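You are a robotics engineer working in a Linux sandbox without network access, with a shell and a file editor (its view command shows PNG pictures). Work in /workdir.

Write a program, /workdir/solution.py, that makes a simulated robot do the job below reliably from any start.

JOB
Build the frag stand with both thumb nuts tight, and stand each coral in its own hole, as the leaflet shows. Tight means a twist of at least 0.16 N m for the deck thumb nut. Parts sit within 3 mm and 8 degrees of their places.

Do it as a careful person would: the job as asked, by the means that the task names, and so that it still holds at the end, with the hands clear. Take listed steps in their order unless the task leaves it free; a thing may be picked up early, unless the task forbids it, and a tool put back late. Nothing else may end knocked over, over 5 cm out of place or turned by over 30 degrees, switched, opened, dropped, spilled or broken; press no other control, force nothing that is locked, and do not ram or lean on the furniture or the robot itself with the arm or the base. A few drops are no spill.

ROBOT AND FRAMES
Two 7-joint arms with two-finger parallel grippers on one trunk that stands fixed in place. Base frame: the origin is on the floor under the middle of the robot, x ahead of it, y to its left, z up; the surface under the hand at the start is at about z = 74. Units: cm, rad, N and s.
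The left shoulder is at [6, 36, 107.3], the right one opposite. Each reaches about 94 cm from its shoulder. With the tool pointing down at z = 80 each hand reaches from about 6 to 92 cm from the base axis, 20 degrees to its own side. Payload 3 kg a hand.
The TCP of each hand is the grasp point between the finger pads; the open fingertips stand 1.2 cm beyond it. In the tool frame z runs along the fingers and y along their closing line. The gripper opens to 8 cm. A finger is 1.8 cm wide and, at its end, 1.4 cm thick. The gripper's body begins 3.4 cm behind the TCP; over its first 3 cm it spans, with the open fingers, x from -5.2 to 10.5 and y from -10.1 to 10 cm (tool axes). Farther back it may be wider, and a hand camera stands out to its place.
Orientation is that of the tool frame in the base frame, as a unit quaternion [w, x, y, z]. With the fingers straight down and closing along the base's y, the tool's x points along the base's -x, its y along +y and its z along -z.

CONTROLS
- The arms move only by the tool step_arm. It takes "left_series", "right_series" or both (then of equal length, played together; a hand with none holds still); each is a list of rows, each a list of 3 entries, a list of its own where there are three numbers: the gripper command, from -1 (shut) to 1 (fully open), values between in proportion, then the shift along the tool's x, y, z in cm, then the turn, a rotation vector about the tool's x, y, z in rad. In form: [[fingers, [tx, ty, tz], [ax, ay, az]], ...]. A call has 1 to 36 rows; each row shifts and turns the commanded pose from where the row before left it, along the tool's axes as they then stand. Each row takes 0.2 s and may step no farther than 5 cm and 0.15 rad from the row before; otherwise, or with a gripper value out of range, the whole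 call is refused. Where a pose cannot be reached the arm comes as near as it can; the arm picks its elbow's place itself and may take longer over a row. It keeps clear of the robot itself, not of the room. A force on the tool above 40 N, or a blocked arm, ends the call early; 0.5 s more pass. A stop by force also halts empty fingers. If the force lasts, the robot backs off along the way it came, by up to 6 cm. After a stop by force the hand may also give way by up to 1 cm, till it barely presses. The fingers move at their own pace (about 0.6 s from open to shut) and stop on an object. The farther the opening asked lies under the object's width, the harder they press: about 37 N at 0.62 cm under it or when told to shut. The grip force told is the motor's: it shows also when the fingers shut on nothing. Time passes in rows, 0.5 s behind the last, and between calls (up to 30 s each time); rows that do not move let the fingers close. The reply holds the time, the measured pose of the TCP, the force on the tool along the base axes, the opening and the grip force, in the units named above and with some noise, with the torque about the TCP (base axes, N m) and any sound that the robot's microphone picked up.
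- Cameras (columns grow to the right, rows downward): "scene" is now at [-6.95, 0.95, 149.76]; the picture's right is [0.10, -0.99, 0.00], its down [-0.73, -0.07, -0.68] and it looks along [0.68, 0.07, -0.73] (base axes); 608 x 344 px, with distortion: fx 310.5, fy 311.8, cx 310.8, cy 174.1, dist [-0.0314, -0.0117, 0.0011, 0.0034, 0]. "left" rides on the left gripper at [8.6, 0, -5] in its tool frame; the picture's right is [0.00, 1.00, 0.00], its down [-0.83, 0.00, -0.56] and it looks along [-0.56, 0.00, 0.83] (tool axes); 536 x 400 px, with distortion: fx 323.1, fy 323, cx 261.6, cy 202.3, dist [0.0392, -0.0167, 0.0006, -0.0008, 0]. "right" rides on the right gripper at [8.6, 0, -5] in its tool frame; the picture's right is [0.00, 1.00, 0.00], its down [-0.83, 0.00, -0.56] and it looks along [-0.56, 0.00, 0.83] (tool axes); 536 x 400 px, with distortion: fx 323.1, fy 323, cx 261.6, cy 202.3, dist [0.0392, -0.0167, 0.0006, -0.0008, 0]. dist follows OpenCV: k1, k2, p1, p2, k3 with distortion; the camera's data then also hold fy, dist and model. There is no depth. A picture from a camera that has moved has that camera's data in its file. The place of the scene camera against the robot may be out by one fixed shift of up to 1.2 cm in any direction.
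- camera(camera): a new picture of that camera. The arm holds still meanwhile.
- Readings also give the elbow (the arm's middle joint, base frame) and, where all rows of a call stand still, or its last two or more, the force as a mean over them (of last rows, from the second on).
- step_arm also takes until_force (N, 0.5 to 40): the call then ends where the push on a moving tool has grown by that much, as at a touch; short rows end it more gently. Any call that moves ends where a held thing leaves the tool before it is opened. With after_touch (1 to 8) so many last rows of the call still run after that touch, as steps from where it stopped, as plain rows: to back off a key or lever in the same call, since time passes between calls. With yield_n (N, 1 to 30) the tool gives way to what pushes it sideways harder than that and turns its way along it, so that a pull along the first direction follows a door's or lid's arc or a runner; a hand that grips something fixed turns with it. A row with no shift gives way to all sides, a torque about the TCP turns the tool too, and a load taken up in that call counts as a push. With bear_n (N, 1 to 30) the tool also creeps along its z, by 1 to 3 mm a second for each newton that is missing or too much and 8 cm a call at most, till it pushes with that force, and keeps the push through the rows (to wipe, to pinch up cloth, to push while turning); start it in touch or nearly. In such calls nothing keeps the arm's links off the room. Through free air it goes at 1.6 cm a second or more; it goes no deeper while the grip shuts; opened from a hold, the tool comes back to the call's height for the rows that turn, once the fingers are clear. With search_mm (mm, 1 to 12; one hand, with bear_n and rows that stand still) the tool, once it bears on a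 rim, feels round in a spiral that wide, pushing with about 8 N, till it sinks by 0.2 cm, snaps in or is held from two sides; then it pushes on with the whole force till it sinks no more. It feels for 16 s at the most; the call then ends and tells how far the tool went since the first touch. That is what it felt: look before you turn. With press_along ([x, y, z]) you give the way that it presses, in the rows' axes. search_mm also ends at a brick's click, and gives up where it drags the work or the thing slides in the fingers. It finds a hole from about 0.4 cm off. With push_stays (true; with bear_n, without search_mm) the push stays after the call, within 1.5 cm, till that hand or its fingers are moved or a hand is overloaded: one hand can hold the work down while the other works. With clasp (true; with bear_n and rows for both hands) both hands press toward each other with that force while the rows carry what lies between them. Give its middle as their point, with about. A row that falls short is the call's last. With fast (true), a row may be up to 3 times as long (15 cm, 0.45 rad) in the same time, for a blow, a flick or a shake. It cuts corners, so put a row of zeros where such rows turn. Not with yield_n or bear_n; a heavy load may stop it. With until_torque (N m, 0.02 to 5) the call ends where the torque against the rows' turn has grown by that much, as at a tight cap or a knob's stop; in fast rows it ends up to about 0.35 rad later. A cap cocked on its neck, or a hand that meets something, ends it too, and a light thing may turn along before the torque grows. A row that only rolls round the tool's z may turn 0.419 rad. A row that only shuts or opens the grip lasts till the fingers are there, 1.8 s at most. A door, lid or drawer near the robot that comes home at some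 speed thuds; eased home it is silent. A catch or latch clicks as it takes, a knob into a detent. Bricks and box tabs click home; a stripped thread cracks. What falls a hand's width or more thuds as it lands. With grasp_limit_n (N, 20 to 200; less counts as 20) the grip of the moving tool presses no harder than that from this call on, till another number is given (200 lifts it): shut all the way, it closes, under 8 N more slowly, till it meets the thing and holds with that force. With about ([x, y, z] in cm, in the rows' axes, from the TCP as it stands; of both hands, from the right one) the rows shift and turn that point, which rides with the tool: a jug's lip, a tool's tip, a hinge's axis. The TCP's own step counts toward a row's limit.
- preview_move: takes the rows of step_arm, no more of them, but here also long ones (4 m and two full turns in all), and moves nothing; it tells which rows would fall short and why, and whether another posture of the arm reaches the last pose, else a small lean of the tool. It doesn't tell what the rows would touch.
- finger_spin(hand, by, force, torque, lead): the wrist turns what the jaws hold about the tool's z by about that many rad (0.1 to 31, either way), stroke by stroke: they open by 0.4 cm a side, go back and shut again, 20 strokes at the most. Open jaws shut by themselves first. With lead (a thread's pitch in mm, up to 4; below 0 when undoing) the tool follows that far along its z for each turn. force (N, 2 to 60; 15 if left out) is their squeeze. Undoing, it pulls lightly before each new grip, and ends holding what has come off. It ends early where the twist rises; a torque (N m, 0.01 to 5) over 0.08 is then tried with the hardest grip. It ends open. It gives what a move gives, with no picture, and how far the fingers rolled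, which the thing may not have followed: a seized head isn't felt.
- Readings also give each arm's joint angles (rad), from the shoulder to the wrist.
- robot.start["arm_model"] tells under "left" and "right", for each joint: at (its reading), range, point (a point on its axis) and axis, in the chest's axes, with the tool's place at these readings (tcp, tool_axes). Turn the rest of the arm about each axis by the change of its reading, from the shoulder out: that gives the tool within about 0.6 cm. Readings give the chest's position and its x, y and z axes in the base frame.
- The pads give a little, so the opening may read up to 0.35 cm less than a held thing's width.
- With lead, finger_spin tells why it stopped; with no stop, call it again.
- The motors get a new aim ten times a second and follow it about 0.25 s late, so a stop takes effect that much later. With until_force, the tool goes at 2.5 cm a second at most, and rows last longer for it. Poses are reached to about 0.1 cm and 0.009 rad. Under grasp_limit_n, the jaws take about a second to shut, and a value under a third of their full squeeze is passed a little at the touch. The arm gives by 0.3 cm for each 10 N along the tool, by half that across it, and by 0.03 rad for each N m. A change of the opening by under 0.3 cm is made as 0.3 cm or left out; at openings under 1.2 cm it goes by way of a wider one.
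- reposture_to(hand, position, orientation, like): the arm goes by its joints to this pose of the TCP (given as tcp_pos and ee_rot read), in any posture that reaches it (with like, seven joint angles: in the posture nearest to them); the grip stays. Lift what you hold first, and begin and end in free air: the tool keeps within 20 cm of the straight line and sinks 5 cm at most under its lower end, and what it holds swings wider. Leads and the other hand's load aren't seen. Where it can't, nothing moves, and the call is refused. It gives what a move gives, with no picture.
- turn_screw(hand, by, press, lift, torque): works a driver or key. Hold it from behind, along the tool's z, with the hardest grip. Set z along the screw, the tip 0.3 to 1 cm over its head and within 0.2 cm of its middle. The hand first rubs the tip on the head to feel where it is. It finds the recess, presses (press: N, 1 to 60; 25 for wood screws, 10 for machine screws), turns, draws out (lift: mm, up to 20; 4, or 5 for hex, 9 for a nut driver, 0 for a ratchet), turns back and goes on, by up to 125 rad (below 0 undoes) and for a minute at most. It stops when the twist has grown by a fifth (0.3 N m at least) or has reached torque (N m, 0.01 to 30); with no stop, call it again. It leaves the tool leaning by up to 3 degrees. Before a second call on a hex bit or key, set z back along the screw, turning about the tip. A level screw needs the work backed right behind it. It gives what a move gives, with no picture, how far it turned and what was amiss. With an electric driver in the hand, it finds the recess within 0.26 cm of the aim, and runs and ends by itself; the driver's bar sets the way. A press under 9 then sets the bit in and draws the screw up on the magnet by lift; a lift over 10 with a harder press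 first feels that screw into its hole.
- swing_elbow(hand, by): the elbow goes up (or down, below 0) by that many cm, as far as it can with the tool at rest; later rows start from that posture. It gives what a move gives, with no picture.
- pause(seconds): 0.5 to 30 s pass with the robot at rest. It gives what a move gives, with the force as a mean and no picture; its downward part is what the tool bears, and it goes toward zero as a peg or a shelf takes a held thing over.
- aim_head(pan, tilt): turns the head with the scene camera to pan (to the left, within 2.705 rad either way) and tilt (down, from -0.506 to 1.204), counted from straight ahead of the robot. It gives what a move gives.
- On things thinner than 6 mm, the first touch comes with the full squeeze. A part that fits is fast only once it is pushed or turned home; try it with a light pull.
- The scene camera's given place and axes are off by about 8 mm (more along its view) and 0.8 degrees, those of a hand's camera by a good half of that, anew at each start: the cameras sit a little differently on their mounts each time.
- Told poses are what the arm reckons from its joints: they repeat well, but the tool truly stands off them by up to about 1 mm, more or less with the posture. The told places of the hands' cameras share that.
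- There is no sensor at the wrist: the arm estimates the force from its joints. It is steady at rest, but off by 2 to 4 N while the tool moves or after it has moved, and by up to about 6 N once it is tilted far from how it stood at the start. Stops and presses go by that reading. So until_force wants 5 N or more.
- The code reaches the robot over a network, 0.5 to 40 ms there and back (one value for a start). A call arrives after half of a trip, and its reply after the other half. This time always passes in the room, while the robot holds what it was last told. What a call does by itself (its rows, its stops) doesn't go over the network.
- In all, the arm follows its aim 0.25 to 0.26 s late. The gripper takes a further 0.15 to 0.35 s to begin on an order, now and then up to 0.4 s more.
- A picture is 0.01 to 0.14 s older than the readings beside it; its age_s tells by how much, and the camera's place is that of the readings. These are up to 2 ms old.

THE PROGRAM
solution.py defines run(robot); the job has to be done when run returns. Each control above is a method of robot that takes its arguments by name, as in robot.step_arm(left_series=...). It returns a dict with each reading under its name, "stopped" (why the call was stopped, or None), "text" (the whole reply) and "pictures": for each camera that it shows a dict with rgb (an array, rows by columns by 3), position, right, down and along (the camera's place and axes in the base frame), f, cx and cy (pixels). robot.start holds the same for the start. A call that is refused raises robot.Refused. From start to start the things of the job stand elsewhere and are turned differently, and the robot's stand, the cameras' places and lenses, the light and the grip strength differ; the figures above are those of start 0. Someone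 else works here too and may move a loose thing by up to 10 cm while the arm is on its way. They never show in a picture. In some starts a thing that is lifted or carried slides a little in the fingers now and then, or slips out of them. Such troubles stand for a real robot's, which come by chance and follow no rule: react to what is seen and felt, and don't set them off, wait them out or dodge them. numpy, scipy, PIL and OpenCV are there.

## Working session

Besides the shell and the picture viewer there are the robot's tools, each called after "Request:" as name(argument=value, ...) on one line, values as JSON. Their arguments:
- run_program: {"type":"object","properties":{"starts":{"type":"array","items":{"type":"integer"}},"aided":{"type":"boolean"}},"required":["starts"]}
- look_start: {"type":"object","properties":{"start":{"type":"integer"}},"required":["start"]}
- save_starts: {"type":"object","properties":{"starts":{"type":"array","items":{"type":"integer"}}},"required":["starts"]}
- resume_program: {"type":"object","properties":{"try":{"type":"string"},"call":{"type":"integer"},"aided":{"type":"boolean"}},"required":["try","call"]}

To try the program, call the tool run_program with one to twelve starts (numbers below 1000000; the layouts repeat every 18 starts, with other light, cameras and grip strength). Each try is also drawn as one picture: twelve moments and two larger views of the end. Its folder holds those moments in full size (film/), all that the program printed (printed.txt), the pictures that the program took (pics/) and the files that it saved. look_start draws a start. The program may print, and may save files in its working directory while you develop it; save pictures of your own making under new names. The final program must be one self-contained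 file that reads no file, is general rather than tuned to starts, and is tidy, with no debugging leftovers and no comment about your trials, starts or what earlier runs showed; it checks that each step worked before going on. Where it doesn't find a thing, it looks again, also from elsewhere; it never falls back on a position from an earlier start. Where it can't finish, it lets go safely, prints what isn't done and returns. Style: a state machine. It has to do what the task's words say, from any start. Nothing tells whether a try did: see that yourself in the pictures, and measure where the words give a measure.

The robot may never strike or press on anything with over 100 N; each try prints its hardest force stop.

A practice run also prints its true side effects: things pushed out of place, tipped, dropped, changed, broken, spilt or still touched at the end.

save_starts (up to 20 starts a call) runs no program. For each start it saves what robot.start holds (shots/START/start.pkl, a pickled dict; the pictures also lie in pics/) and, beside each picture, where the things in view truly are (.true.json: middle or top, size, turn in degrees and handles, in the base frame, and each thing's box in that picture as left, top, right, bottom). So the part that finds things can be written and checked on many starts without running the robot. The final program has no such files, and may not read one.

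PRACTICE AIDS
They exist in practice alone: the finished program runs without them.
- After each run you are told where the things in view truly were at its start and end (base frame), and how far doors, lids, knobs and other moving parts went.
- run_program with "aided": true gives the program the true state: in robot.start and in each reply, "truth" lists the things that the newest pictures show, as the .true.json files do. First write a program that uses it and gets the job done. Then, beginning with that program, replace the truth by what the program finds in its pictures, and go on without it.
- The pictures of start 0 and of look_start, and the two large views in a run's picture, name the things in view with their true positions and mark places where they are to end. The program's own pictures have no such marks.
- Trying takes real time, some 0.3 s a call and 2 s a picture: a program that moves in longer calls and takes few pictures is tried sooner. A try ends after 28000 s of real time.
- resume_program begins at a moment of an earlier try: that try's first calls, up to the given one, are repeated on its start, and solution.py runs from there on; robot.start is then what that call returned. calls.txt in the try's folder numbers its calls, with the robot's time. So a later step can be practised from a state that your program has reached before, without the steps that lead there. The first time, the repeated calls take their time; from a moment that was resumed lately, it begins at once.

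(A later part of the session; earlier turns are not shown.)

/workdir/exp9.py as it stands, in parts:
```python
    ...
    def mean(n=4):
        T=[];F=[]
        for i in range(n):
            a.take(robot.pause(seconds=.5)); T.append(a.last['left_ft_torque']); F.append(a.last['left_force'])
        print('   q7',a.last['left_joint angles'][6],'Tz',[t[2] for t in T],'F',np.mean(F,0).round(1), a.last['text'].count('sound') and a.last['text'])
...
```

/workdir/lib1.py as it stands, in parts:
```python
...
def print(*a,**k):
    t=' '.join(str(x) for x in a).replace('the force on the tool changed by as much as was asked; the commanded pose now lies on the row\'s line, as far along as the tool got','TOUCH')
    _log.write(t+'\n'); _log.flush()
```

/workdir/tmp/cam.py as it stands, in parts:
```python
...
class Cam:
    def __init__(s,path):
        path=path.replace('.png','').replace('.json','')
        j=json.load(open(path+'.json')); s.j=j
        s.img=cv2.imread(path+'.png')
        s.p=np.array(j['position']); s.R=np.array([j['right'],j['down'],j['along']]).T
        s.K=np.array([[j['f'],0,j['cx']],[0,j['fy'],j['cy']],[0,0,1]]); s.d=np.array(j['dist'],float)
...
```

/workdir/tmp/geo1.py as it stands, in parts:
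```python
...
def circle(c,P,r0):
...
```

View /workdir/tmp/a.png

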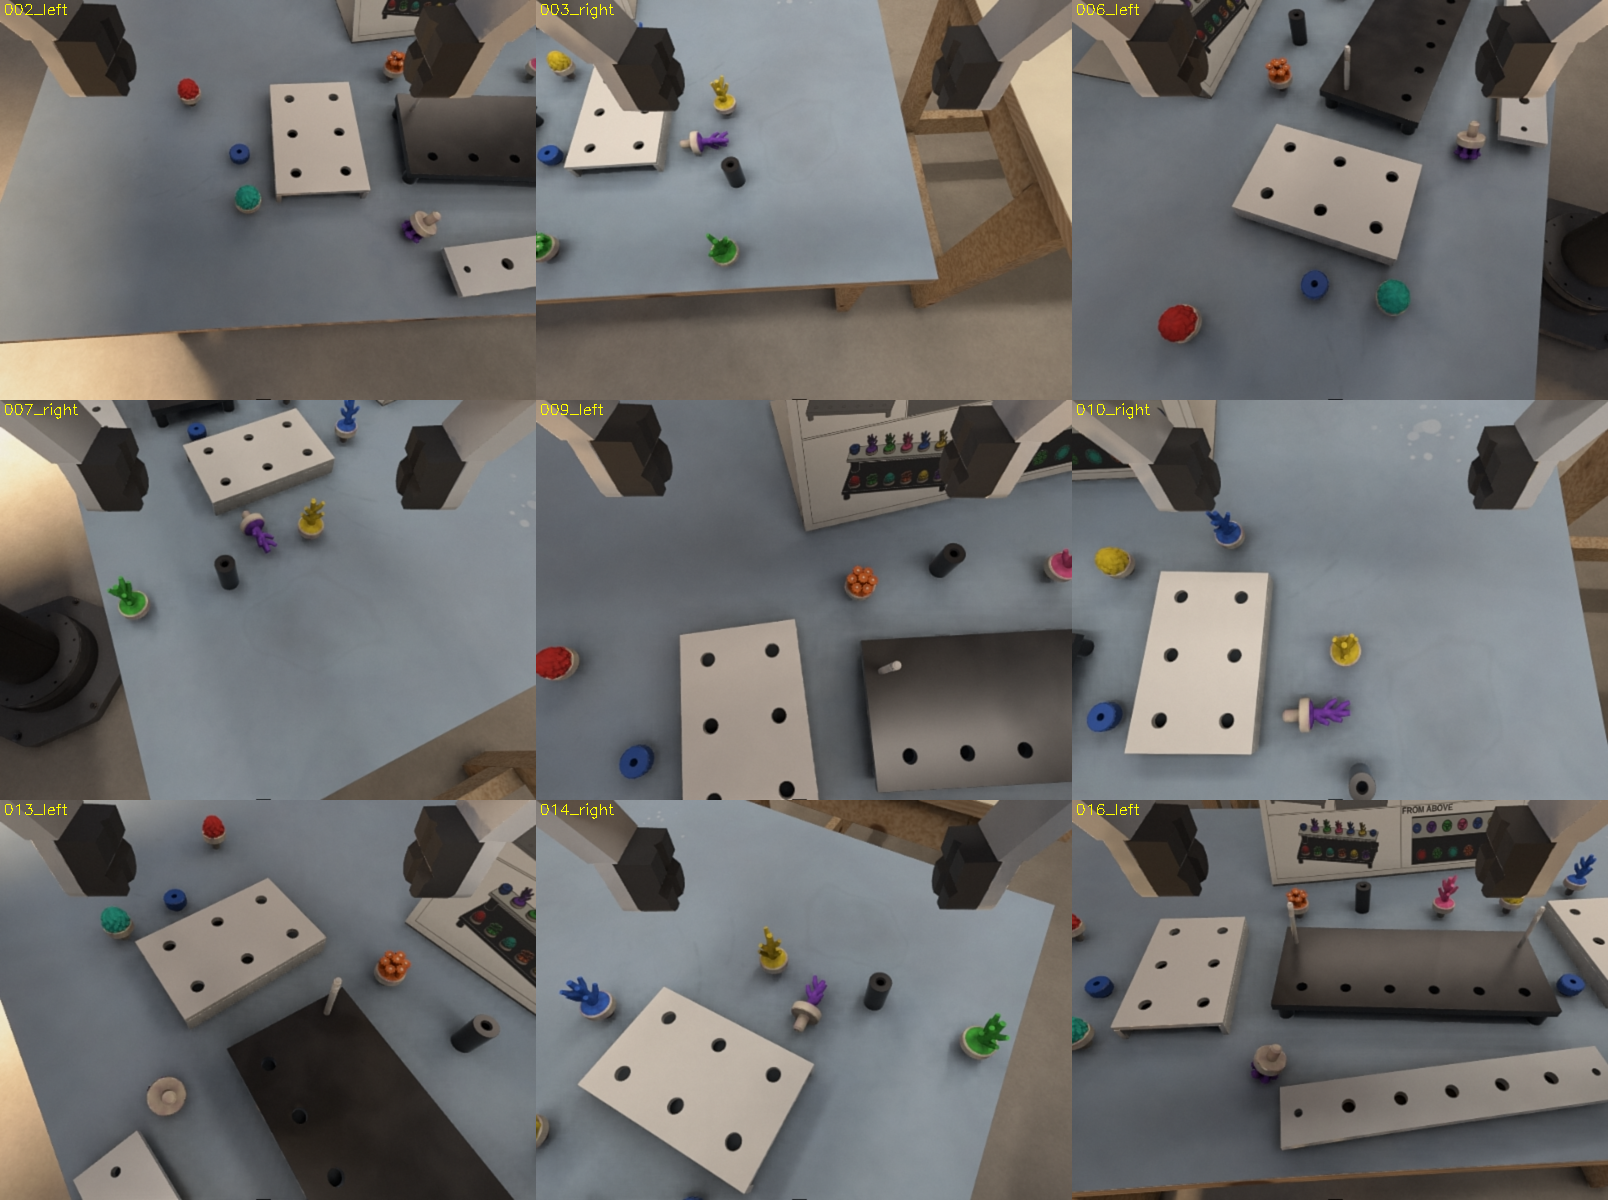

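View /workdir/tmp/b.png

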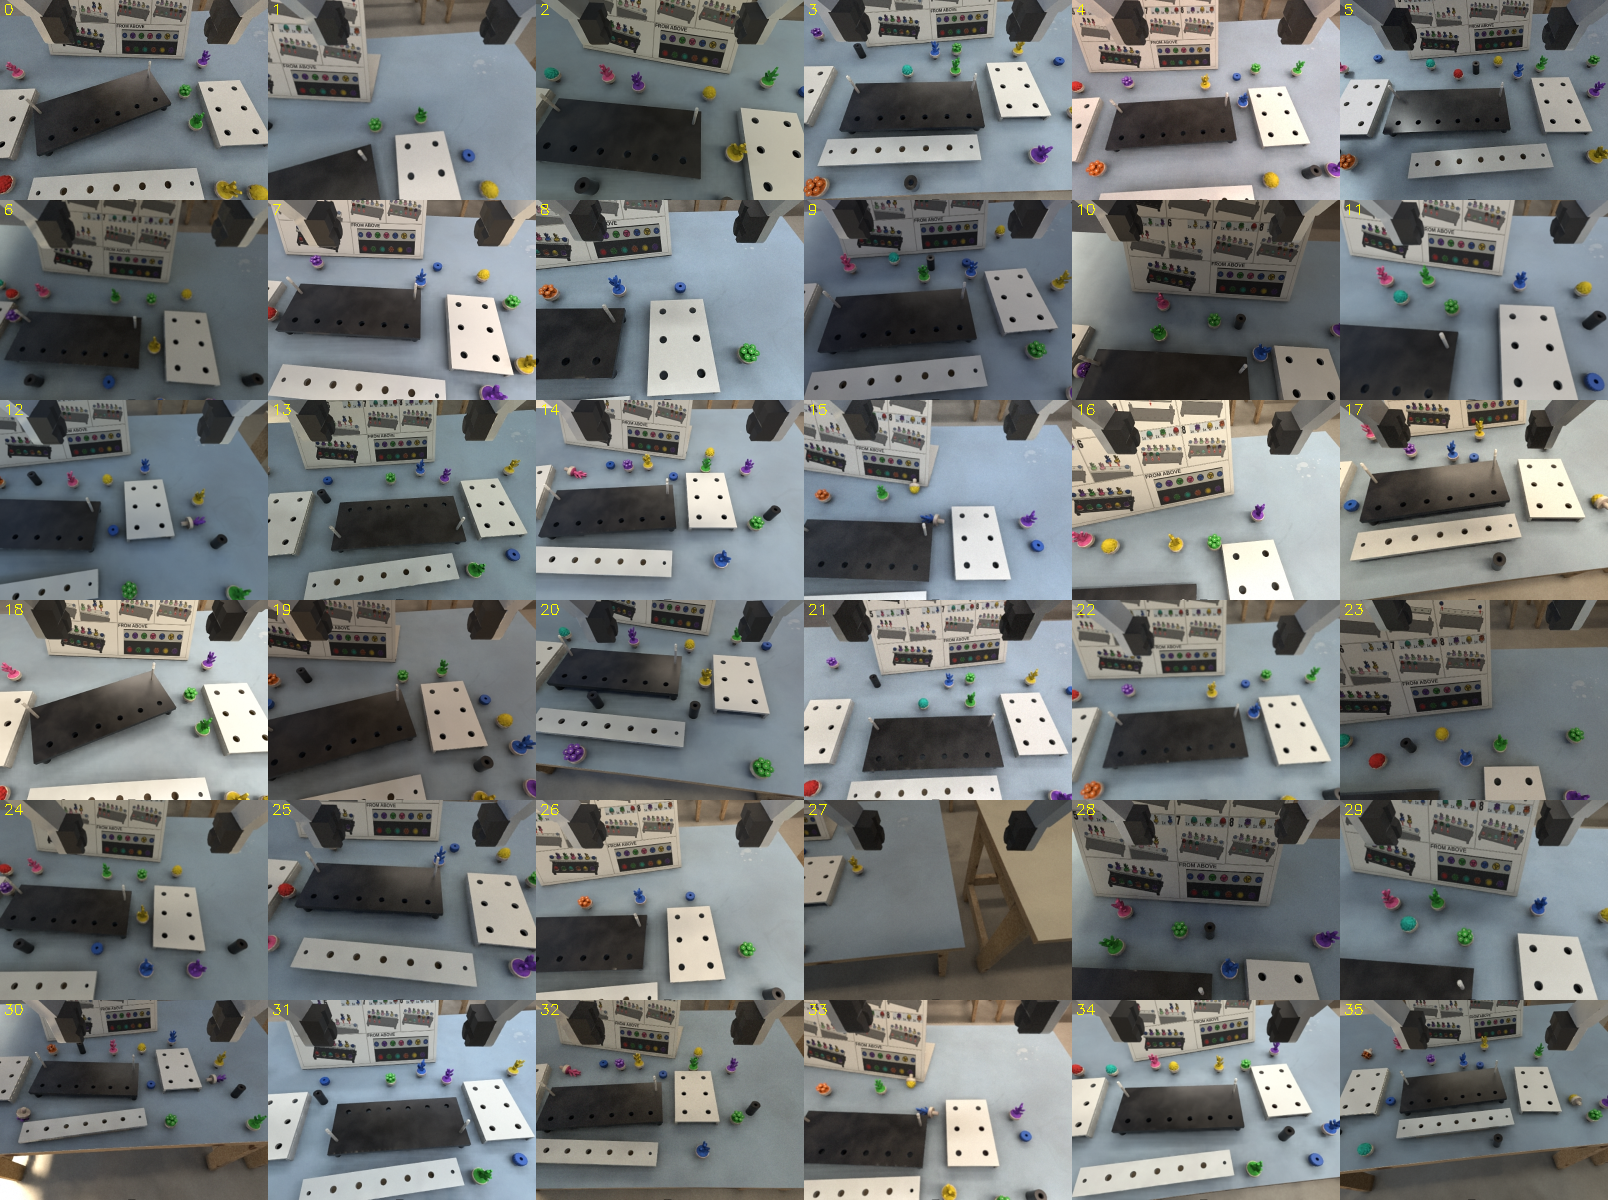

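```bash
cd /workdir && cat tmp/geo2.py | head -90; mkdir -p dev && cat > tmp/col.py <<'EOF'
import pickle,glob,numpy as np,cv2,matplotlib
EOF
python3 tmp/col.py; python3 - <<'EOF'
import pickle,glob,numpy as np
for f in sorted(glob.glob('/workdir/runs/011_*/data.pkl')):
    d=pickle.load(open(f,'rb'))
    print(f[-17:-9],len(d),[x['tag'] for x in d if x['tag'] not in ('s','')])
    for c in ('left','right'):
        print('   ',c,[np.median(x['pic']['rgb'][50:280].reshape(-1,3),0).astype(int).tolist() for x in d if x['cam']==c][:5])
EOF
```

```text
from geo1 import *
m=np.load('/workdir/tmp/mount0.npy')
def fix(c,h):
    x=m[6*h:6*h+6]; c.p=c.p+c.R@x[:3]; c.R=c.R@Rot.from_rotvec(x[3:]).as_matrix(); return c
C={f.split('/')[-1][:3]:fix(c,0 if 'right' in f else 1) for f,c in zip(files,cams)}
def side(c,P,w=2.5,h=7,res=0.0125):
    d=np.array(P,float)-c.p; d[2]=0; d/=np.linalg.norm(d); u=np.array([d[1],-d[0],0])
    print('elev',np.degrees(np.arctan2(c.p[2]-76,np.linalg.norm((c.p-P)[:2]))))
    return c.ortho([P[0],P[1],74],u,[0,0,1],(-w,w),(-1,h),res,0.5)
if __name__=='__main__':
    c0=fix(Cam('/workdir/runs/005_start0/pics/025_right'),0)
    ims=[side(C['042'],[50.9,-22.4,74]),side(C['042'],[58.5,-37.1,74]),side(C['042'],[49.6,-33.3,74]),side(C['049'],[52.1,-15.3,74]),side(c0,[46.5,-1,74],2)]
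    cv2.imwrite('/workdir/tmp/a.png',np.hstack(ims))
    a=np.radians(-66.0); u=np.array([np.cos(a),np.sin(a),0]); v=np.array([-u[1],u[0],0])
    for z in (76.6,):
        b=[C[k].ortho([68.7,6.7,z],u,v,(-17,17),(-8,8),0.035) for k in ('016','018')]
    cv2.imwrite('/workdir/tmp/b.png',np.hstack(b))
    cv2.imwrite('/workdir/tmp/c.png',np.vstack([cv2.imread('/workdir/tmp/a.png')[:,:1920],cv2.imread('/workdir/tmp/b.png')[:,:1920]]))
_start37 11 []
    left [[156, 167, 158], [129, 139, 142], [117, 127, 129], [109, 119, 123], [114, 124, 126]]
    right [[142, 148, 148], [141, 147, 148], [154, 161, 163], [130, 136, 136], [113, 117, 116]]
_start38 11 []
    left [[126, 124, 112], [118, 123, 127], [119, 129, 133], [118, 126, 129], [116, 121, 122]]
    right [[181, 186, 196], [192, 199, 209], [167, 172, 180], [171, 175, 181], [160, 164, 171]]
_start39 11 []
    left [[155, 168, 165], [177, 197, 197], [140, 156, 163], [108, 122, 130], [125, 134, 142]]
    right [[132, 132, 128], [149, 160, 171], [144, 153, 164], [127, 136, 146], [136, 150, 159]]
_start43 11 []
    left [[108, 106, 111], [108, 121, 134], [96, 109, 122], [79, 89, 99], [103, 114, 125]]
    right [[104, 118, 129], [101, 114, 125], [83, 95, 103], [92, 105, 115], [93, 105, 116]]
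_start44 14 ['red dome coral', 'red dome coral', 'red dome coral']
    left [[107, 123, 140], [88, 102, 117], [97, 112, 126], [90, 105, 118], [92, 107, 121]]
    right [[102, 109, 115], [110, 126, 137], [105, 119, 131], [110, 118, 128], [91, 105, 113]]
_start45 11 []
    left [[98, 100, 104], [102, 99, 102], [102, 99, 98], [97, 95, 94], [103, 101, 101]]
    right [[106, 99, 88], [103, 111, 118], [110, 117, 122], [117, 125, 132], [111, 121, 125]]
_start46 14 ['purple polyp coral', 'purple polyp coral', 'purple polyp coral']
    left [[152, 152, 147], [138, 150, 153], [118, 127, 132], [108, 119, 126], [107, 118, 125]]
    right [[111, 117, 119], [109, 115, 117], [108, 116, 117], [85, 89, 92], [96, 104, 105]]
_start48 17 ['purple branch coral', 'purple branch coral', 'purple branch coral', 'purple polyp coral', 'purple polyp coral', 'purple polyp coral']
    left [[102, 105, 109], [102, 105, 109], [97, 100, 104], [96, 100, 104], [90, 91, 94]]
    right [[126, 124, 120], [120, 126, 131], [134, 141, 146], [128, 136, 142], [125, 133, 139]]
_start49 11 []
    left [[114, 129, 140], [119, 137, 154], [115, 133, 149], [105, 122, 136], [124, 141, 159]]
    right [[156, 164, 163], [156, 170, 183], [161, 175, 189], [158, 170, 184], [143, 156, 166]]
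_start50 14 ['pink branch coral', 'pink branch coral', 'pink branch coral']
    left [[101, 118, 133], [97, 115, 130], [99, 117, 132], [96, 112, 126], [93, 108, 120]]
    right [[117, 127, 137], [118, 132, 142], [129, 143, 154], [126, 141, 151], [125, 139, 150]]
_start51 17 ['blue branch coral', 'blue branch coral', 'blue branch coral', 'yellow dome coral', 'yellow dome coral', 'yellow dome coral']
    left [[153, 166, 160], [143, 157, 165], [133, 149, 156], [135, 145, 150], [140, 151, 156]]
    right [[156, 160, 162], [167, 180, 186], [162, 173, 179], [134, 133, 131], [144, 153, 156]]
_start53 17 ['orange polyp coral', 'orange polyp coral', 'orange polyp coral', 'yellow dome coral', 'yellow dome coral', 'yellow dome coral']
    left [[129, 140, 151], [136, 146, 155], [131, 138, 146], [134, 143, 152], [133, 139, 148]]
    right [[121, 122, 111], [132, 141, 148], [139, 147, 153], [135, 144, 149], [115, 124, 129]]Traceback (most recent call last):
  File "/workdir/tmp/col.py", line 1, in <module>
    import pickle,glob,numpy as np,cv2,matplotlib
ModuleNotFoundError: No module named 'matplotlib'
```

```bash
cd /workdir && cat tmp/geo1.py; python3 - <<'EOF'
import pickle,glob,numpy as np,cv2
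ims=[]
for s in (37,38,39,45,46,51,53):
    d=pickle.load(open(f'/workdir/runs/011_start{s}/data.pkl','rb'))
    row=[cv2.resize(x['pic']['rgb'][::-1,::-1,::-1].copy(),None,fx=.56,fy=.56,interpolation=cv2.INTER_AREA) for x in d if x['tag']=='s']
    ims.append(np.hstack([row[i] for i in (0,2,4,8,9,1)]))
cv2.imwrite('/workdir/tmp/a.png',np.vstack(ims))
EOF
```

```text
import sys,glob,pickle; sys.path.insert(0,'/workdir/tmp'); sys.path.insert(0,'/workdir')
from cam import *
from lib0 import q2R
from scipy.optimize import least_squares
from scipy.spatial.transform import Rotation as Rot
from scipy import ndimage as ndi
np.set_printoptions(precision=3,suppress=True,linewidth=150)
files=[f for f in sorted(glob.glob('/workdir/runs/007_start0/pics/*.png')) if '000_' not in f]
shots=[pickle.load(open(f,'rb')) for f in sorted(glob.glob('/workdir/runs/007_start0/shot*.pkl'))]
cams=[Cam(f) for f in files]
def blobs(c,z):
    g=cv2.cvtColor(c.img,cv2.COLOR_BGR2GRAY).astype(np.float32)
    bg=cv2.morphologyEx(cv2.GaussianBlur(g,(0,0),1),cv2.MORPH_CLOSE,cv2.getStructuringElement(2,(45,45)))
    m=((g<0.7*bg)&(bg>110)).astype(np.uint8)
    n,l,st,ce=cv2.connectedComponentsWithStats(m)
    out=[]
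    for i in range(1,n):
        if 25<st[i,4]<1500:
            r=c.rays([ce[i]])[0]
            if r[2]<-0.2: out.append(c.p+r*(z-c.p[2])/r[2])
    return out
def circle(c,P,r0):
    g=cv2.cvtColor(c.img,cv2.COLOR_BGR2GRAY).astype(np.float32)
    P=np.array(P,float); r=r0
    a=np.arange(48)*np.pi/24; d=np.c_[np.cos(a),np.sin(a),0*a]
    for it,w in enumerate([.35,.2,.15]):
        t=np.linspace(-w,w,41)
        Q=P+d[:,None]*(r+t)[None,:,None]
        uv=c.proj(Q.reshape(-1,3))
        if uv.min()<1 or uv[:,0].max()>534 or uv[:,1].max()>398: return None
        v=ndi.map_coordinates(g,[uv[:,1],uv[:,0]],order=1).reshape(48,41)
        gr=ndi.gaussian_filter1d(v,2.5,axis=1,order=1,mode='nearest')
        e=t[gr.argmax(1)]+r
        pts=P[:2]+d[:,:2]*e[:,None]
        f=least_squares(lambda x:np.linalg.norm(pts-x[:2],axis=1)-x[2],[P[0],P[1],r],loss='soft_l1',f_scale=.02)
        P[:2]=f.x[:2]; r=f.x[2]
        if not .2<r<.8: return None
    return P,r,np.sqrt(np.mean(f.fun**2))
if __name__=='__main__':
    obs=[]
    for i,c in enumerate(cams):
        for z,reg in [(76.6,lambda P:48<P[0]<55 and -14<P[1]<18),(76.0,lambda P:56<P[0]<76 and (-30<P[1]<-17 or 22<P[1]<38))]:
            for P in blobs(c,z):
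                if reg(P):
                    o=circle(c,P,.5)
                    if o and o[2]<.03: obs.append((i,o[0],o[1],c.proj(o[0])[0]))
    feats=[];ids=[]
    for i,P,r,uv in obs:
        k=[j for j,F in enumerate(feats) if np.linalg.norm(F-P)<2.0]
        if k: ids.append(k[0])
        else: ids.append(len(feats)); feats.append(P.copy())
    cnt=np.bincount(ids); print(len(obs),cnt)
    keep=[k for k in range(len(obs)) if cnt[ids[k]]>=3]
    hand=[0 if 'right' in f else 1 for f in files]
    for mode in ['cam','tcp']:
        poses=[]
        for c,s,h in zip(cams,shots,hand):
            if mode=='cam': poses.append((c.p,c.R))
            else:
                n=['right','left'][h]; rd=s['readings']; R=q2R(rd[n+'_ee_rot']); 
                poses.append((rd[n+'_tcp_pos']+R@np.array([[8.66,.145,-4.95],[8.63,.055,-5.09]][h]),R@np.array([[0,1,0],[-.8268,0,-.5625],[-.5625,0,.8268]]).T))
        def res(x):
            out=[]
            for k in keep:
                i=obs[k][0];c=cams[i];m=x[6*hand[i]:6*hand[i]+6]
                p,R=poses[i]
                p=p+R@m[:3]; R=R@Rot.from_rotvec(m[3:]).as_matrix()
                F=x[12+3*ids[k]:15+3*ids[k]]
                q=R.T@(F-p); n=cv2.undistortPoints(obs[k][3].reshape(1,1,2),c.K,c.d).ravel()
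                out+=list((q[:2]/q[2]-n)*323)
            return np.r_[out,(x[12:]-np.ravel(feats))*1e-3]
        f=least_squares(res,np.r_[np.zeros(12),np.ravel(feats)])
        print(mode,'rms px',np.sqrt(np.mean(f.fun[:2*len(keep)]**2)),f.x[:3],f.x[3:6]*1000,f.x[6:9],f.x[9:12]*1000)
        if mode=='cam':
            F=f.x[12:].reshape(-1,3); np.save('/workdir/tmp/mount0.npy',f.x[:12])
            for j in np.lexsort((F[:,1],)):
                if cnt[j]>=3: print(j,cnt[j],F[j],np.mean([obs[k][2] for k in keep if ids[k]==j]).round(3))
            r=f.fun[:2*len(keep)].reshape(-1,2); v=np.array([obs[k][0] for k in keep])
            print([(int(i),r[v==i].mean(0).round(2).tolist()) for i in sorted(set(v))])
```

View /workdir/tmp/a.png

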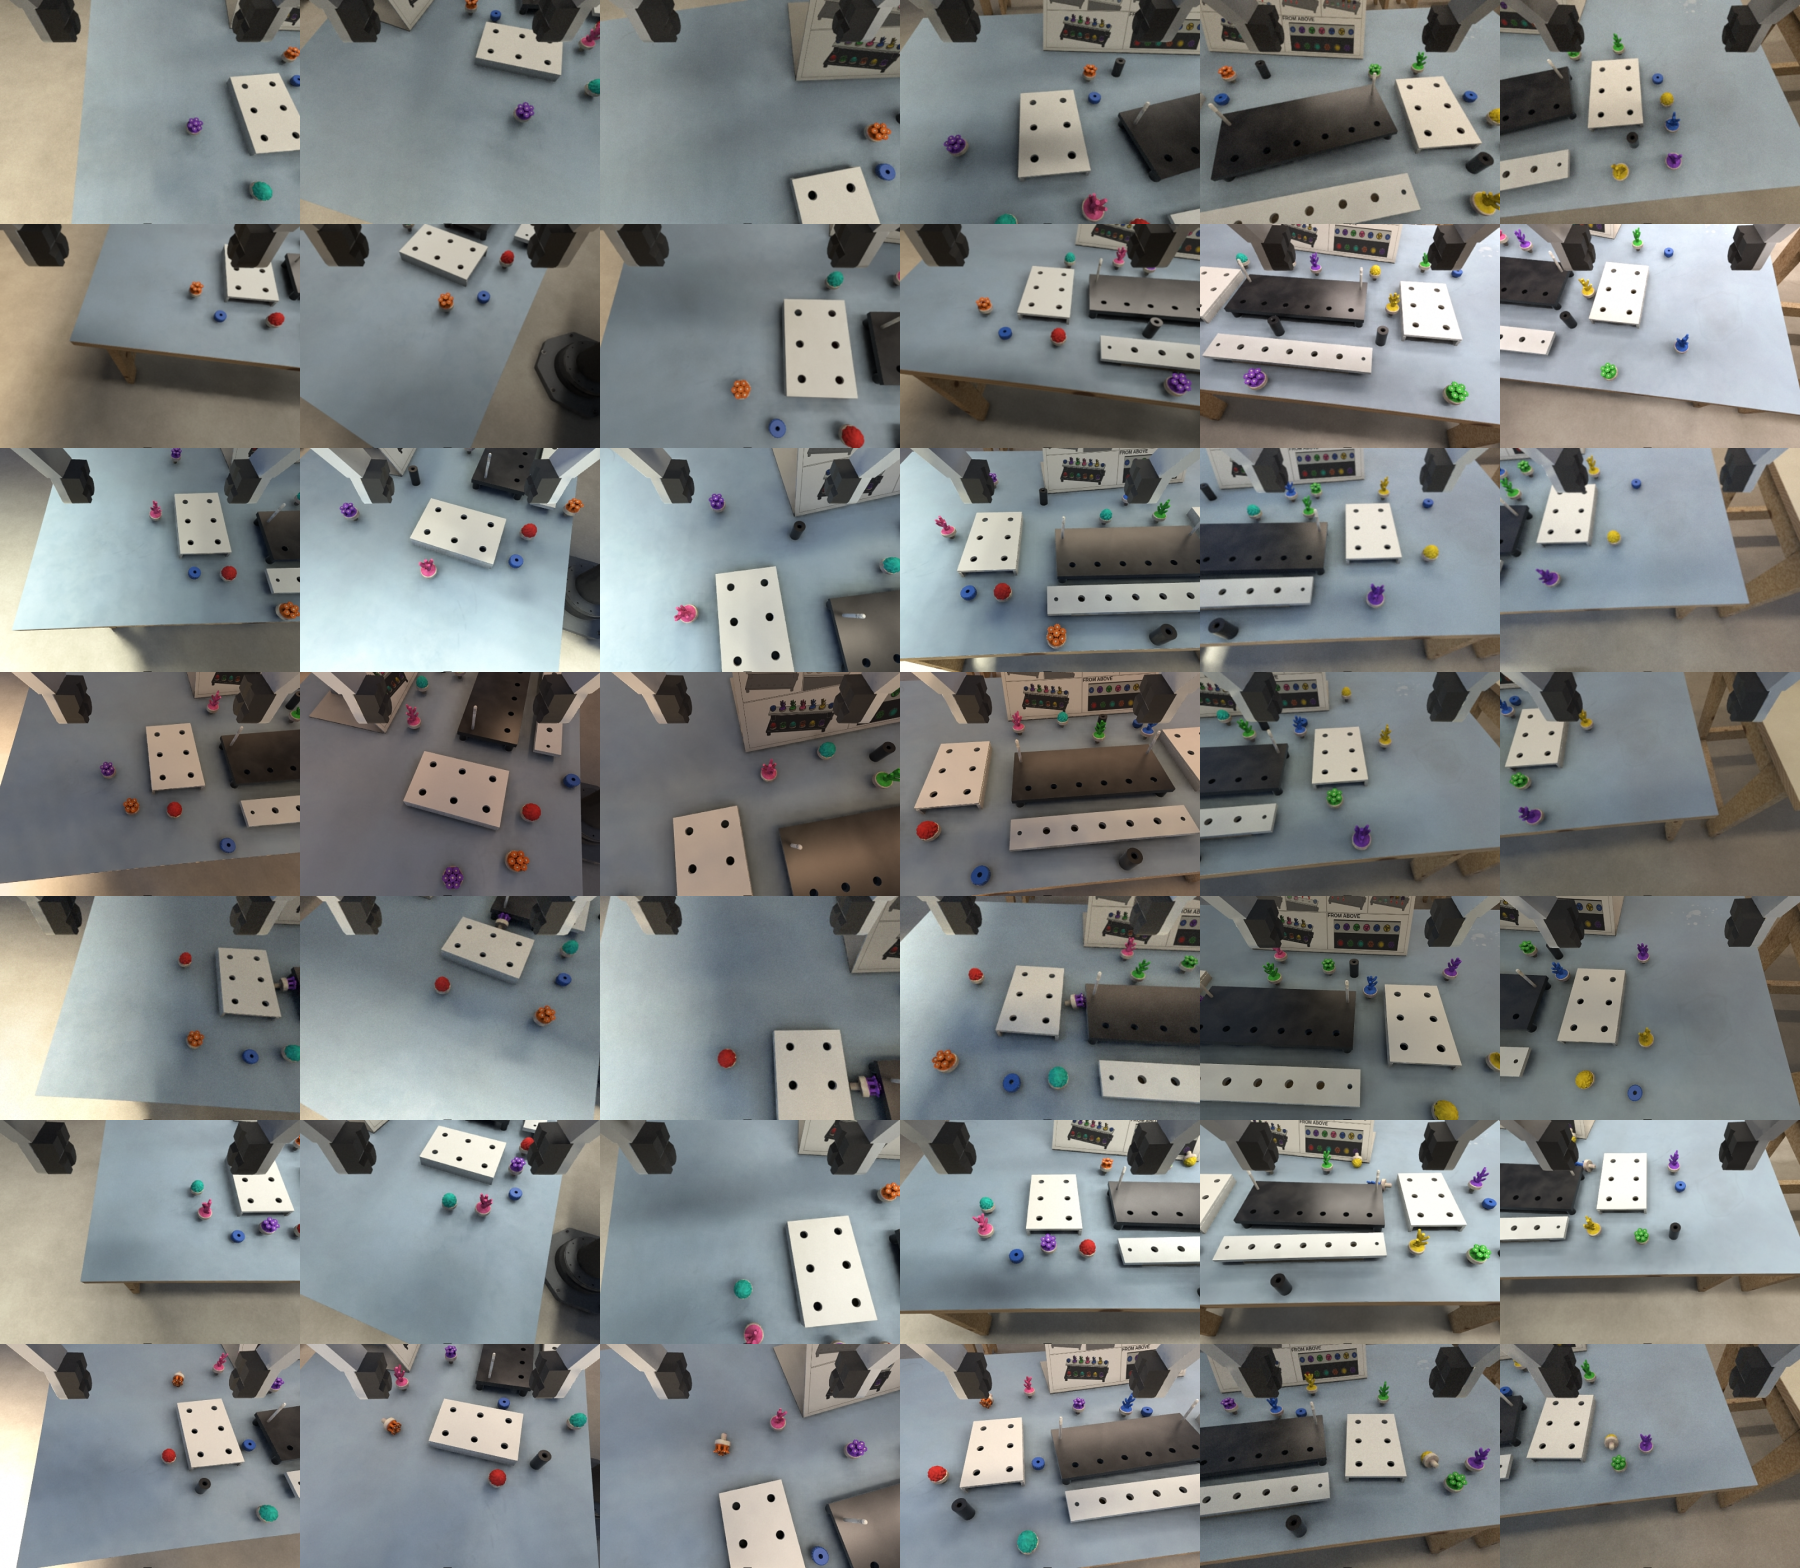

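```bash
cd /workdir && cat > dev/p1_base.py <<'EOF'
"""Build the frag stand and stand each coral in its hole.

The hand cameras survey the table and are calibrated on the holes of the white plates.  Each part
is found by fitting its shape to the pictures, taken with a grip that a collision model allows,
and felt into its place.  A state machine runs the steps in the leaflet's order and checks each.
Lengths are in cm, angles in rad.
"""
import itertools
import math
from dataclasses import dataclass, field

import cv2
import numpy as np
from scipy import ndimage, optimize
from scipy.spatial.transform import Rotation

# ---------------------------------------------------------------- the kit

TABLE = 74.0
HANDS = ("left", "right")
UP = np.array([0.0, 0.0, 1.0])

BASE_TOP, BASE_HALF = 77.0, (15.0, 6.2)
STUDS, STUD_TOP, STUD_RADIUS = ((-13.5, 3.5), (13.5, 3.5)), 82.7, 0.3
BASE_HOLES = tuple((u, -3.7) for u in (-12.0, -7.2, -2.4, 2.4, 7.2, 12.0))
DECK_REST_TOP, DECK_TOP, DECK_THICK, DECK_HALF = 76.6, 81.8, 0.8, (15.0, 2.5)
DECK_HOLES = tuple((u, 0.0) for u in (-9.2, -4.6, 0.0, 4.6, 9.2))
DECK_EYES = ((-13.5, 0.0), (13.5, 0.0))
RACK_TOP, RACK_HALF = 76.4, (9.0, 6.0)
RACK_HOLES = tuple((u, v) for u in (-5.8, 0.0, 5.8) for v in (-3.0, 3.0))


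# ---------------------------------------------------------------- geometry

def unit(v):
    return v / np.maximum(np.linalg.norm(v, axis=-1, keepdims=True), 1e-9)


def turn(vector):
    """Rotation matrix of a rotation vector."""
    return Rotation.from_rotvec(vector).as_matrix()


def turn_vector(matrix):
    return Rotation.from_matrix(matrix).as_rotvec()


def heading(angle):
    return np.array([math.cos(angle), math.sin(angle), 0.0])


def wrap(angle):
    return (angle + math.pi) % math.tau - math.pi


def pointing_down(yaw, pitch=0.0):
    """Tool axes with the fingers down; a positive pitch lowers the camera's side."""
    return turn(UP * yaw) @ turn([0.0, -pitch, 0.0]) @ np.diag([-1.0, 1.0, -1.0])


def across(axis):
    """Two unit vectors square to an axis and to each other."""
    x, y, z = axis
    sign = math.copysign(1.0, z)
    a = -1.0 / (sign + z)
    return (np.array([1.0 + sign * x * x * a, sign * x * y * a, -sign * x]),
            np.array([x * y * a, sign + y * y * a, -y]))


def ring(count):
    angles = np.arange(count) * math.tau / count
    return np.c_[np.cos(angles), np.sin(angles), np.zeros(count)]


def box_corners(low, high):
    return np.array(list(itertools.product(*zip(low, high))), float)


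@dataclass
class Plate:
    """A level thing: the place of its middle, its turn and the height of its top."""
    x: float
    y: float
    yaw: float
    top: float

    @property
    def axes(self):
        return turn(UP * self.yaw)

    def at(self, u, v, z=None):
        return self.points([[u, v, self.top if z is None else z]])[0]

    def points(self, local):
        """Base-frame places of points given as (along, across, height over the floor)."""
        return np.asarray(local, float) @ self.axes.T + [self.x, self.y, 0.0]

    def local(self, points):
        return (np.asarray(points, float) - [self.x, self.y, 0.0]) @ self.axes

    def box(self, half, low, high):
        return self.points(box_corners((-half[0], -half[1], low), (half[0], half[1], high)))


def finger_boxes(opening):
    """Both fingers as boxes (low corner, high corner) in the tool frame."""
    boxes = []
    for half_x, thick, z0, z1 in ((0.9, 1.4, -0.8, 1.2), (0.95, 2.0, -1.6, -0.8), (1.05, 2.6, -3.4, -1.6)):
        boxes.append(((-half_x, opening / 2, z0), (half_x, opening / 2 + thick, z1)))
        boxes.append(((-half_x, -opening / 2 - thick, z0), (half_x, -opening / 2, z1)))
    return boxes


EOF
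cat > dev/p2_view.py <<'EOF'
# ---------------------------------------------------------------- pictures

TABLE_COLOUR = np.array([0.44, 0.50, 0.55], np.float32)


class View:
    """A hand camera's picture, with the colours balanced on the table."""

    def __init__(self, picture, hand, mount, tcp, tool, opening):
        self.hand, self.mount = hand, mount
        self.tcp, self.tool, self.opening = tcp, tool, opening
        self.told_place = np.array(picture["position"], float)
        told = np.array([picture[k] for k in ("right", "down", "along")], float).T
        self.told_axes = Rotation.from_matrix(told).as_matrix()
        self.lens = np.array([[picture["f"], 0.0, picture["cx"]],
                              [0.0, picture.get("fy", picture["f"]), picture["cy"]], [0.0, 0.0, 1.0]])
        self.dist = np.array(picture.get("dist", [0.0] * 5), float)
        self.raw = np.asarray(picture["rgb"])
        self.gain = np.ones(3, np.float32)
        self.correct()

    @property
    def rgb(self):
        return self.raw * self.gain

    def correct(self, margin=6):
        """Apply the mount's calibration and mask the fingers."""
        self.place = self.told_place + self.told_axes @ self.mount[:3]
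        self.axes = self.told_axes @ turn(self.mount[3:])
        fingers = [box_corners(*box) @ self.tool.T + self.tcp for box in finger_boxes(self.opening)]
        self.free = ~self.cover(fingers, margin)

    def balance(self, solids, fallback):
        """Scale the colours so that the bare table looks the same in every picture."""
        rows, cols = np.mgrid[2:self.raw.shape[0]:5, 2:self.raw.shape[1]:5].reshape(2, -1)
        x, y, _ = self.on_level(np.c_[cols, rows], TABLE).T
        bare = (self.free & ~self.cover(solids, 5))[rows, cols] & (x > 40) & (x < 95) & (abs(y) < 60)
        colours = self.raw[rows[bare], cols[bare]].astype(np.float32) + 1
        if len(colours) < 250:
            self.gain = fallback
            return
        blueness = colours[:, 2] / colours[:, 0]
        low, high = np.percentile(blueness, (45, 90))
        self.gain = TABLE_COLOUR / np.median(colours[(blueness >= low) & (blueness <= high)], axis=0)

    def project(self, points):
        """Pixels of points; points behind the camera land far outside the picture."""
        local = (points - self.place) @ self.axes
        depth = np.maximum(local[..., 2], 0.05)
        x, y = local[..., 0] / depth, local[..., 1] / depth
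        r2 = np.minimum(x * x + y * y, 1.5)
        k1, k2, p1, p2, k3 = self.dist
        radial = 1 + r2 * (k1 + r2 * (k2 + r2 * k3))
        near = r2 < 1.5
        xd = x * radial + near * (2 * p1 * x * y + p2 * (r2 + 2 * x * x))
        yd = y * radial + near * (p1 * (r2 + 2 * y * y) + 2 * p2 * x * y)
        return np.stack([xd * self.lens[0, 0] + self.lens[0, 2], yd * self.lens[1, 1] + self.lens[1, 2]], -1)

    def normalised(self, pixels):
        return cv2.undistortPoints(np.asarray(pixels, float).reshape(-1, 1, 2), self.lens, self.dist)[:, 0]

    def on_level(self, pixels, z):
        """Where the rays through pixels meet a level plane."""
        flat = self.normalised(pixels)
        rays = np.c_[flat, np.ones(len(flat))] @ self.axes.T
        return self.place + rays * ((z - self.place[2]) / np.minimum(rays[:, 2:], -1e-3))

    def cover(self, solids, margin=0):
        """Mask of the pixels that convex solids, each given by its corners, take up."""
        mask = np.zeros(self.raw.shape[:2], np.uint8)
        for corners in solids:
            depth = (corners - self.place) @ self.axes[:, 2]
            front, behind = depth > 1.0, depth <= 1.0
            if not front.any():
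                continue
            share = (depth[front, None] - 1.0) / (depth[front, None] - depth[behind])
            cuts = corners[front, None] + share[..., None] * (corners[behind] - corners[front, None])
            pixels = self.project(np.r_[corners[front], cuts.reshape(-1, 3)])
            cv2.fillConvexPoly(mask, cv2.convexHull(np.round(pixels).astype(np.int32)), 1)
        if margin:
            mask = cv2.dilate(mask, np.ones((2 * margin + 1,) * 2, np.uint8))
        return mask > 0

    def sample(self, image, points, usable=None):
        """Values of an image at points (a two-dimensional array of them), and where they count."""
        pixels = self.project(points).astype(np.float32)
        values = cv2.remap(image, pixels, None, cv2.INTER_LINEAR, borderMode=cv2.BORDER_REPLICATE)
        mask = (self.free if usable is None else usable).astype(np.uint8)
        return values, cv2.remap(mask, pixels, None, cv2.INTER_NEAREST) > 0

    def scale(self, points, directions):
        """Pixels per cm for small steps from points along directions."""
        return np.linalg.norm(self.project(points + 0.1 * directions) - self.project(points), axis=-1) * 10

    def edges(self, image, points, normals, reach, usable=None):
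        """Offset along each normal to the steepest rise of an image, and how clear that rise is."""
        steps = np.linspace(-1.3 * reach, 1.3 * reach, 53)
        values, seen = self.sample(image, points[:, None] + steps[:, None] * normals[:, None], usable)
        rise = ndimage.gaussian_filter1d(values, 2.0, axis=1, order=1, mode="nearest")
        rows, best = np.arange(len(points)), 6 + rise[:, 6:-6].argmax(axis=1)
        before, peak, after = (rise[rows, best + k] for k in (-1, 0, 1))
        shift = np.clip((before - after) / np.minimum(2 * (before - 2 * peak + after), -1e-9), -0.5, 0.5)
        contrast = (values[rows, best + 5] - values[rows, best - 5]) / (values[rows, best] + 0.08)
        clear = seen[:, 10:-10].all(axis=1) & (peak >= before) & (peak >= after)
        return steps[best] + shift * (steps[1] - steps[0]), np.clip(contrast / 0.15, 0, 1) * clear


def robust_solve(rows, targets, weights, scale, damping):
    """Weighted linear least squares that lets outliers go; also gives the final weights."""
    used = weights
    for spread in (4 * scale, 2 * scale, scale, scale, scale):
        solution = np.linalg.solve(rows.T @ (rows * used[:, None]) + np.diag(damping), rows.T @ (used * targets))
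        used = weights / (1 + ((rows @ solution - targets) / spread) ** 2) ** 2
    return solution, used


def top_down(views, images, z, cell=0.4):
    """The mean of several pictures' maps, laid on a level plane, and that plane's points."""
    x, y = np.meshgrid(np.arange(26.0, 112.0, cell), np.arange(-74.0, 74.0, cell), indexing="ij")
    points = np.stack([x, y, np.full_like(x, z)], -1)
    total, count = np.zeros(x.shape, np.float32), np.zeros(x.shape, np.float32)
    for view, image in zip(views, images):
        values, seen = view.sample(image, points)
        total += values * seen
        count += seen
    return total / (count + 0.3), points


def best_match(field, points, pattern, yaws, reach):
    """Place and turn at which a pattern, a function of (along, across), suits a map best."""
    cell = points[1, 0, 0] - points[0, 0, 0]
    span = np.arange(-int(reach / cell), int(reach / cell) + 1) * cell
    dx, dy = np.meshgrid(span, span, indexing="ij")
    best = (-np.inf, 0.0, 0.0, 0.0)
    for yaw in yaws:
        c, s = math.cos(yaw), math.sin(yaw)
        kernel = pattern(c * dx + s * dy, c * dy - s * dx).astype(np.float32)
        score = cv2.filter2D(field, -1, kernel / abs(kernel).sum(), borderType=cv2.BORDER_CONSTANT)
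        i, j = np.unravel_index(score.argmax(), score.shape)
        best = max(best, (score[i, j], points[i, j, 0], points[i, j, 1], yaw))
    return best


# ---------------------------------------------------------------- white plates and calibration

def fit_hole(view, brightness, centre, radius):
    """Centre and radius of the dark round hole near a point, or None."""
    spokes, centre = ring(32), centre.copy()
    for reach in (0.3, 0.2):
        offsets, weights = view.edges(brightness, centre + radius * spokes, spokes, reach)
        if weights.sum() < 26:
            return None
        step, used = robust_solve(np.c_[spokes[:, :2], np.ones(32)], offsets, weights, 0.05, [1e-3] * 3)
        centre[:2] += step[:2]
        radius += step[2]
    return (centre, radius) if used.sum() > 20 and 0.25 < radius < 0.85 else None


def find_holes(view):
    """Holes in the white plates that a picture shows, as points at the plates' height."""
    red = np.ascontiguousarray(view.rgb[..., 0])
    around = cv2.morphologyEx(cv2.GaussianBlur(red, (0, 0), 1), cv2.MORPH_CLOSE, np.ones((41, 41), np.uint8))
    dark = (red < 0.7 * around) & (around > 1.15 * TABLE_COLOUR[0]) & view.free
    _, _, stats, middles = cv2.connectedComponentsWithStats(dark.astype(np.uint8))
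    holes = []
    for area, pixel in zip(stats[1:, cv2.CC_STAT_AREA], middles[1:]):
        centre, right, below = view.on_level(pixel + np.array([[0, 0], [1, 0], [0, 1]]), RACK_TOP)
        radius = math.sqrt(area * abs(np.cross(right - centre, below - centre)[2]) / math.pi)
        hole = fit_hole(view, red, centre, radius) if area > 12 and 0.2 < radius < 0.9 else None
        if hole:
            holes.append(hole[0])
    return holes


def match_holes(holes, pattern, pitch, top):
    """The plate whose pattern explains most holes, and how many of its own holes were met."""
    local = np.c_[pattern, np.full(len(pattern), top)]
    best = (0.0, 0, None)
    for a, b in itertools.permutations(holes, 2):
        if abs(np.linalg.norm(b - a) - 2 * pitch) < 0.6 and (b - a)[0] >= 0:
            yaw = math.atan2(b[1] - a[1], b[0] - a[0])
            offsets = local[:, :2] @ turn(UP * yaw)[:2, :2].T
            middles = (a + b)[:2] / 2 - offsets
            gaps = np.linalg.norm((middles[:, None] + offsets)[:, :, None] - holes[:, :2], axis=-1).min(axis=2)
            scores = np.clip(1.5 - gaps, 0, 1).sum(axis=1)
            k = scores.argmax()
            if scores[k] > best[0]:
                best = (scores[k], int((gaps[k] < 1.0).sum()), Plate(*middles[k], yaw, top))
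    return best[2], best[1]


def find_white_plates(views):
    """The loose deck and the racks; fits the cameras' mounts to their holes on the way."""
    sightings = [(view, hole) for view in views for hole in find_holes(view)]
    groups = []
    for _, hole in sightings:
        group = next((g for g in groups if np.linalg.norm(np.mean(g, axis=0) - hole) < 1.5), None)
        if group is None:
            groups.append([hole])
        else:
            group.append(hole)
    holes = np.array([np.mean(g, axis=0) for g in groups]).reshape(-1, 3)
    plates, matches = [], []
    for pattern, pitch, top, least in ((DECK_HOLES + DECK_EYES, 4.6, DECK_REST_TOP, 6),
                                       (RACK_HOLES, 5.8, RACK_TOP, 5), (RACK_HOLES, 5.8, RACK_TOP, 5)):
        plate, met = match_holes(holes, pattern, pitch, top)
        if met < least:
            continue
        for u, v in pattern:
            holes = holes[np.linalg.norm(holes - plate.at(u, v), axis=1) > 1.5]
            matches += [(len(plates), u, v, view, view.normalised(view.project(hole))[0])
                        for view, hole in sightings if np.linalg.norm(hole - plate.at(u, v)) < 1.6]
        plates.append(plate)
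    if matches:
        adjust_bundle(views, plates, matches)
    decks = [p for p in plates if p.top == DECK_REST_TOP]
    return (decks[0] if decks else None), [p for p in plates if p.top == RACK_TOP]


def adjust_bundle(views, plates, matches):
    """Refine the plates' places and both cameras' mounts together."""
    index, u, v, seen_by, seen = zip(*matches)
    index, u, v, seen = map(np.array, (index, u, v, seen))
    side = np.array([HANDS.index(view.hand) for view in seen_by])
    places = np.array([view.told_place for view in seen_by])
    axes = np.array([view.told_axes for view in seen_by])
    tops = np.array([plate.top for plate in plates])[index]
    spread = np.tile([0.5] * 3 + [0.008] * 3, 2)

    def errors(values):
        mounts = values[:12].reshape(2, 6)
        x, y, yaw = values[12:].reshape(-1, 3)[index].T
        points = np.c_[x + u * np.cos(yaw) - v * np.sin(yaw), y + u * np.sin(yaw) + v * np.cos(yaw), tops]
        local = np.einsum("ni,nij->nj", points - places, axes) - mounts[side, :3]
        local = np.einsum("ni,nij->nj", local, turn(mounts[:, 3:])[side])
        return np.r_[((local[:, :2] / local[:, 2:] - seen) / 0.0015).ravel(), values[:12] / spread]

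    start = np.r_[np.zeros(12), np.ravel([(p.x, p.y, p.yaw) for p in plates])]
    values = optimize.least_squares(errors, start, loss="soft_l1", f_scale=1.5, x_scale="jac").x
    for plate, (x, y, yaw) in zip(plates, values[12:].reshape(-1, 3)):
        plate.x, plate.y, plate.yaw = x, y, yaw
    for view in views:
        view.mount[:] = values[:12].reshape(2, 6)[HANDS.index(view.hand)]
        view.correct()


EOF
cat > dev/load.py <<'EOF'
import sys,glob,pickle,types,time,numpy as np,cv2
np.set_printoptions(precision=2,suppress=True,linewidth=170)
src=''.join(open(f).read() for f in sorted(glob.glob('/workdir/dev/p[0-9]*.py')))
open('/workdir/dev/built.py','w').write(src)
sys.path.insert(0,'/workdir/dev')
import built as S
from built import *
def q2R(q): return Rotation.from_quat([q[1],q[2],q[3],q[0]]).as_matrix()
STARTS=[int(f.split('start')[1].split('/')[0]) for f in sorted(glob.glob('/workdir/runs/011_*/data.pkl'))]
def survey(s,tags=('s',)):
    d=pickle.load(open(f'/workdir/runs/011_start{s}/data.pkl','rb'))
    mounts={h:np.zeros(6) for h in HANDS}; views=[]; truth={}
    for x in d:
        for t in x['truth']:
            k=t['name']
            if k in('deck spacer','deck thumb nut'):
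                L=truth.setdefault(k,[])
                if not any(np.linalg.norm(np.subtract(o['centre'],t['centre']))<1 for o in L): L.append(t)
            else: truth[k]=t
        h=x['cam']
        if h=='scene' or (tags and x['tag'] not in tags): continue
        r=x['readings']
        v=View(x['pic'],h,mounts[h],np.array(r[h+'_tcp_pos']),q2R(r[h+'_ee_rot']),r[h+'_width']); v.tag=x['tag']
        v.correct(18); v.balance([],np.ones(3,np.float32)/255); views.append(v)
    return views,truth
def bgr(rgb): return np.clip(rgb[...,::-1]*255,0,255).astype(np.uint8).copy()
def sheet(ims,cols,out='/workdir/tmp/a.png',scale=1):
    H=max(i.shape[0] for i in ims); W=max(i.shape[1] for i in ims)
    ims=[cv2.copyMakeBorder(i if i.ndim==3 else cv2.cvtColor(i,8),0,H-i.shape[0],0,W-i.shape[1],0) for i in ims]
    while len(ims)%cols: ims.append(np.zeros_like(ims[0]))
    im=np.vstack([np.hstack(ims[i:i+cols]) for i in range(0,len(ims),cols)])
    if scale!=1: im=cv2.resize(im,None,fx=scale,fy=scale,interpolation=cv2.INTER_AREA if scale<1 else cv2.INTER_CUBIC)
    cv2.imwrite(out,im)
EOF
cat > tmp/t1.py <<'EOF'
import sys; sys.path.insert(0,'/workdir/dev')
from load import *
keep={}
orig=S.adjust_bundle
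def spy(views,plates,matches):
    orig(views,plates,matches); keep['m']=(plates,matches)
S.adjust_bundle=spy
allres={}
for s in STARTS:
    views,truth=survey(s); t=time.time()
    deck,racks=find_white_plates(views)
    plates,m=keep['m']
    e=np.array([(v.normalised(v.project(plates[i].at(u,w)))[0]-n)*323 for i,u,w,v,n in m])
    td=truth['upper deck']
    print(s,'%.1fs'%(time.time()-t),len(m),'rms',np.sqrt((e**2).mean()).round(2),'max',abs(e).max().round(1),len(racks),'deck err',np.array([deck.x,deck.y])-td['centre'][:2],round((np.degrees(deck.yaw)-td['yaw']+90)%180-90,1),views[0].mount*[1,1,1,1e3,1e3,1e3],views[1].mount*[1,1,1,1e3,1e3,1e3])
    pts={}
    for i,u,w,v,n in m: pts.setdefault((i,u,w),[]).append((v.place,unit(v.axes@np.r_[n,1])))
    for (i,u,w),L in pts.items():
        if len(L)>=3:
            A=sum(np.eye(3)-np.outer(d,d) for p,d in L); b=sum((np.eye(3)-np.outer(d,d))@p for p,d in L)
            allres.setdefault((plates[i].top,u,w),[]).append(plates[i].local(np.linalg.solve(A,b)))
for k,L in sorted(allres.items()): print(k,len(L),np.round(np.median(L,0),3).tolist(),np.std(L,0))
EOF
python3 tmp/t1.py
```

```text
Traceback (most recent call last):
  File "/workdir/tmp/t1.py", line 15, in <module>
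    print(s,'%.1fs'%(time.time()-t),len(m),'rms',np.sqrt((e**2).mean()).round(2),'max',abs(e).max().round(1),len(racks),'deck err',np.array([deck.x,deck.y])-td['centre'][:2],round((np.degrees(deck.yaw)-td['yaw']+90)%180-90,1),views[0].mount*[1,1,1,1e3,1e3,1e3],views[1].mount*[1,1,1,1e3,1e3,1e3])
                                                                                                                                             ^^^^^^
AttributeError: 'NoneType' object has no attribute 'x'
```

```bash
cd /workdir && cat > tmp/t2.py <<'EOF'
import sys; sys.path.insert(0,'/workdir/dev')
from load import *
views,truth=survey(int(sys.argv[1]))
ims=[]
for v in views[:9]+views[9:10]:
    im=bgr(v.rgb); im[~v.free]//=2
    for h in find_holes(v):
        cv2.circle(im,tuple(v.project(h).astype(int).tolist()),3,(0,0,255),-1)
    ims.append(im[::-1,::-1])
sheet(ims[1:],3)
EOF
python3 tmp/t2.py 37
```

```text
(no output)
```

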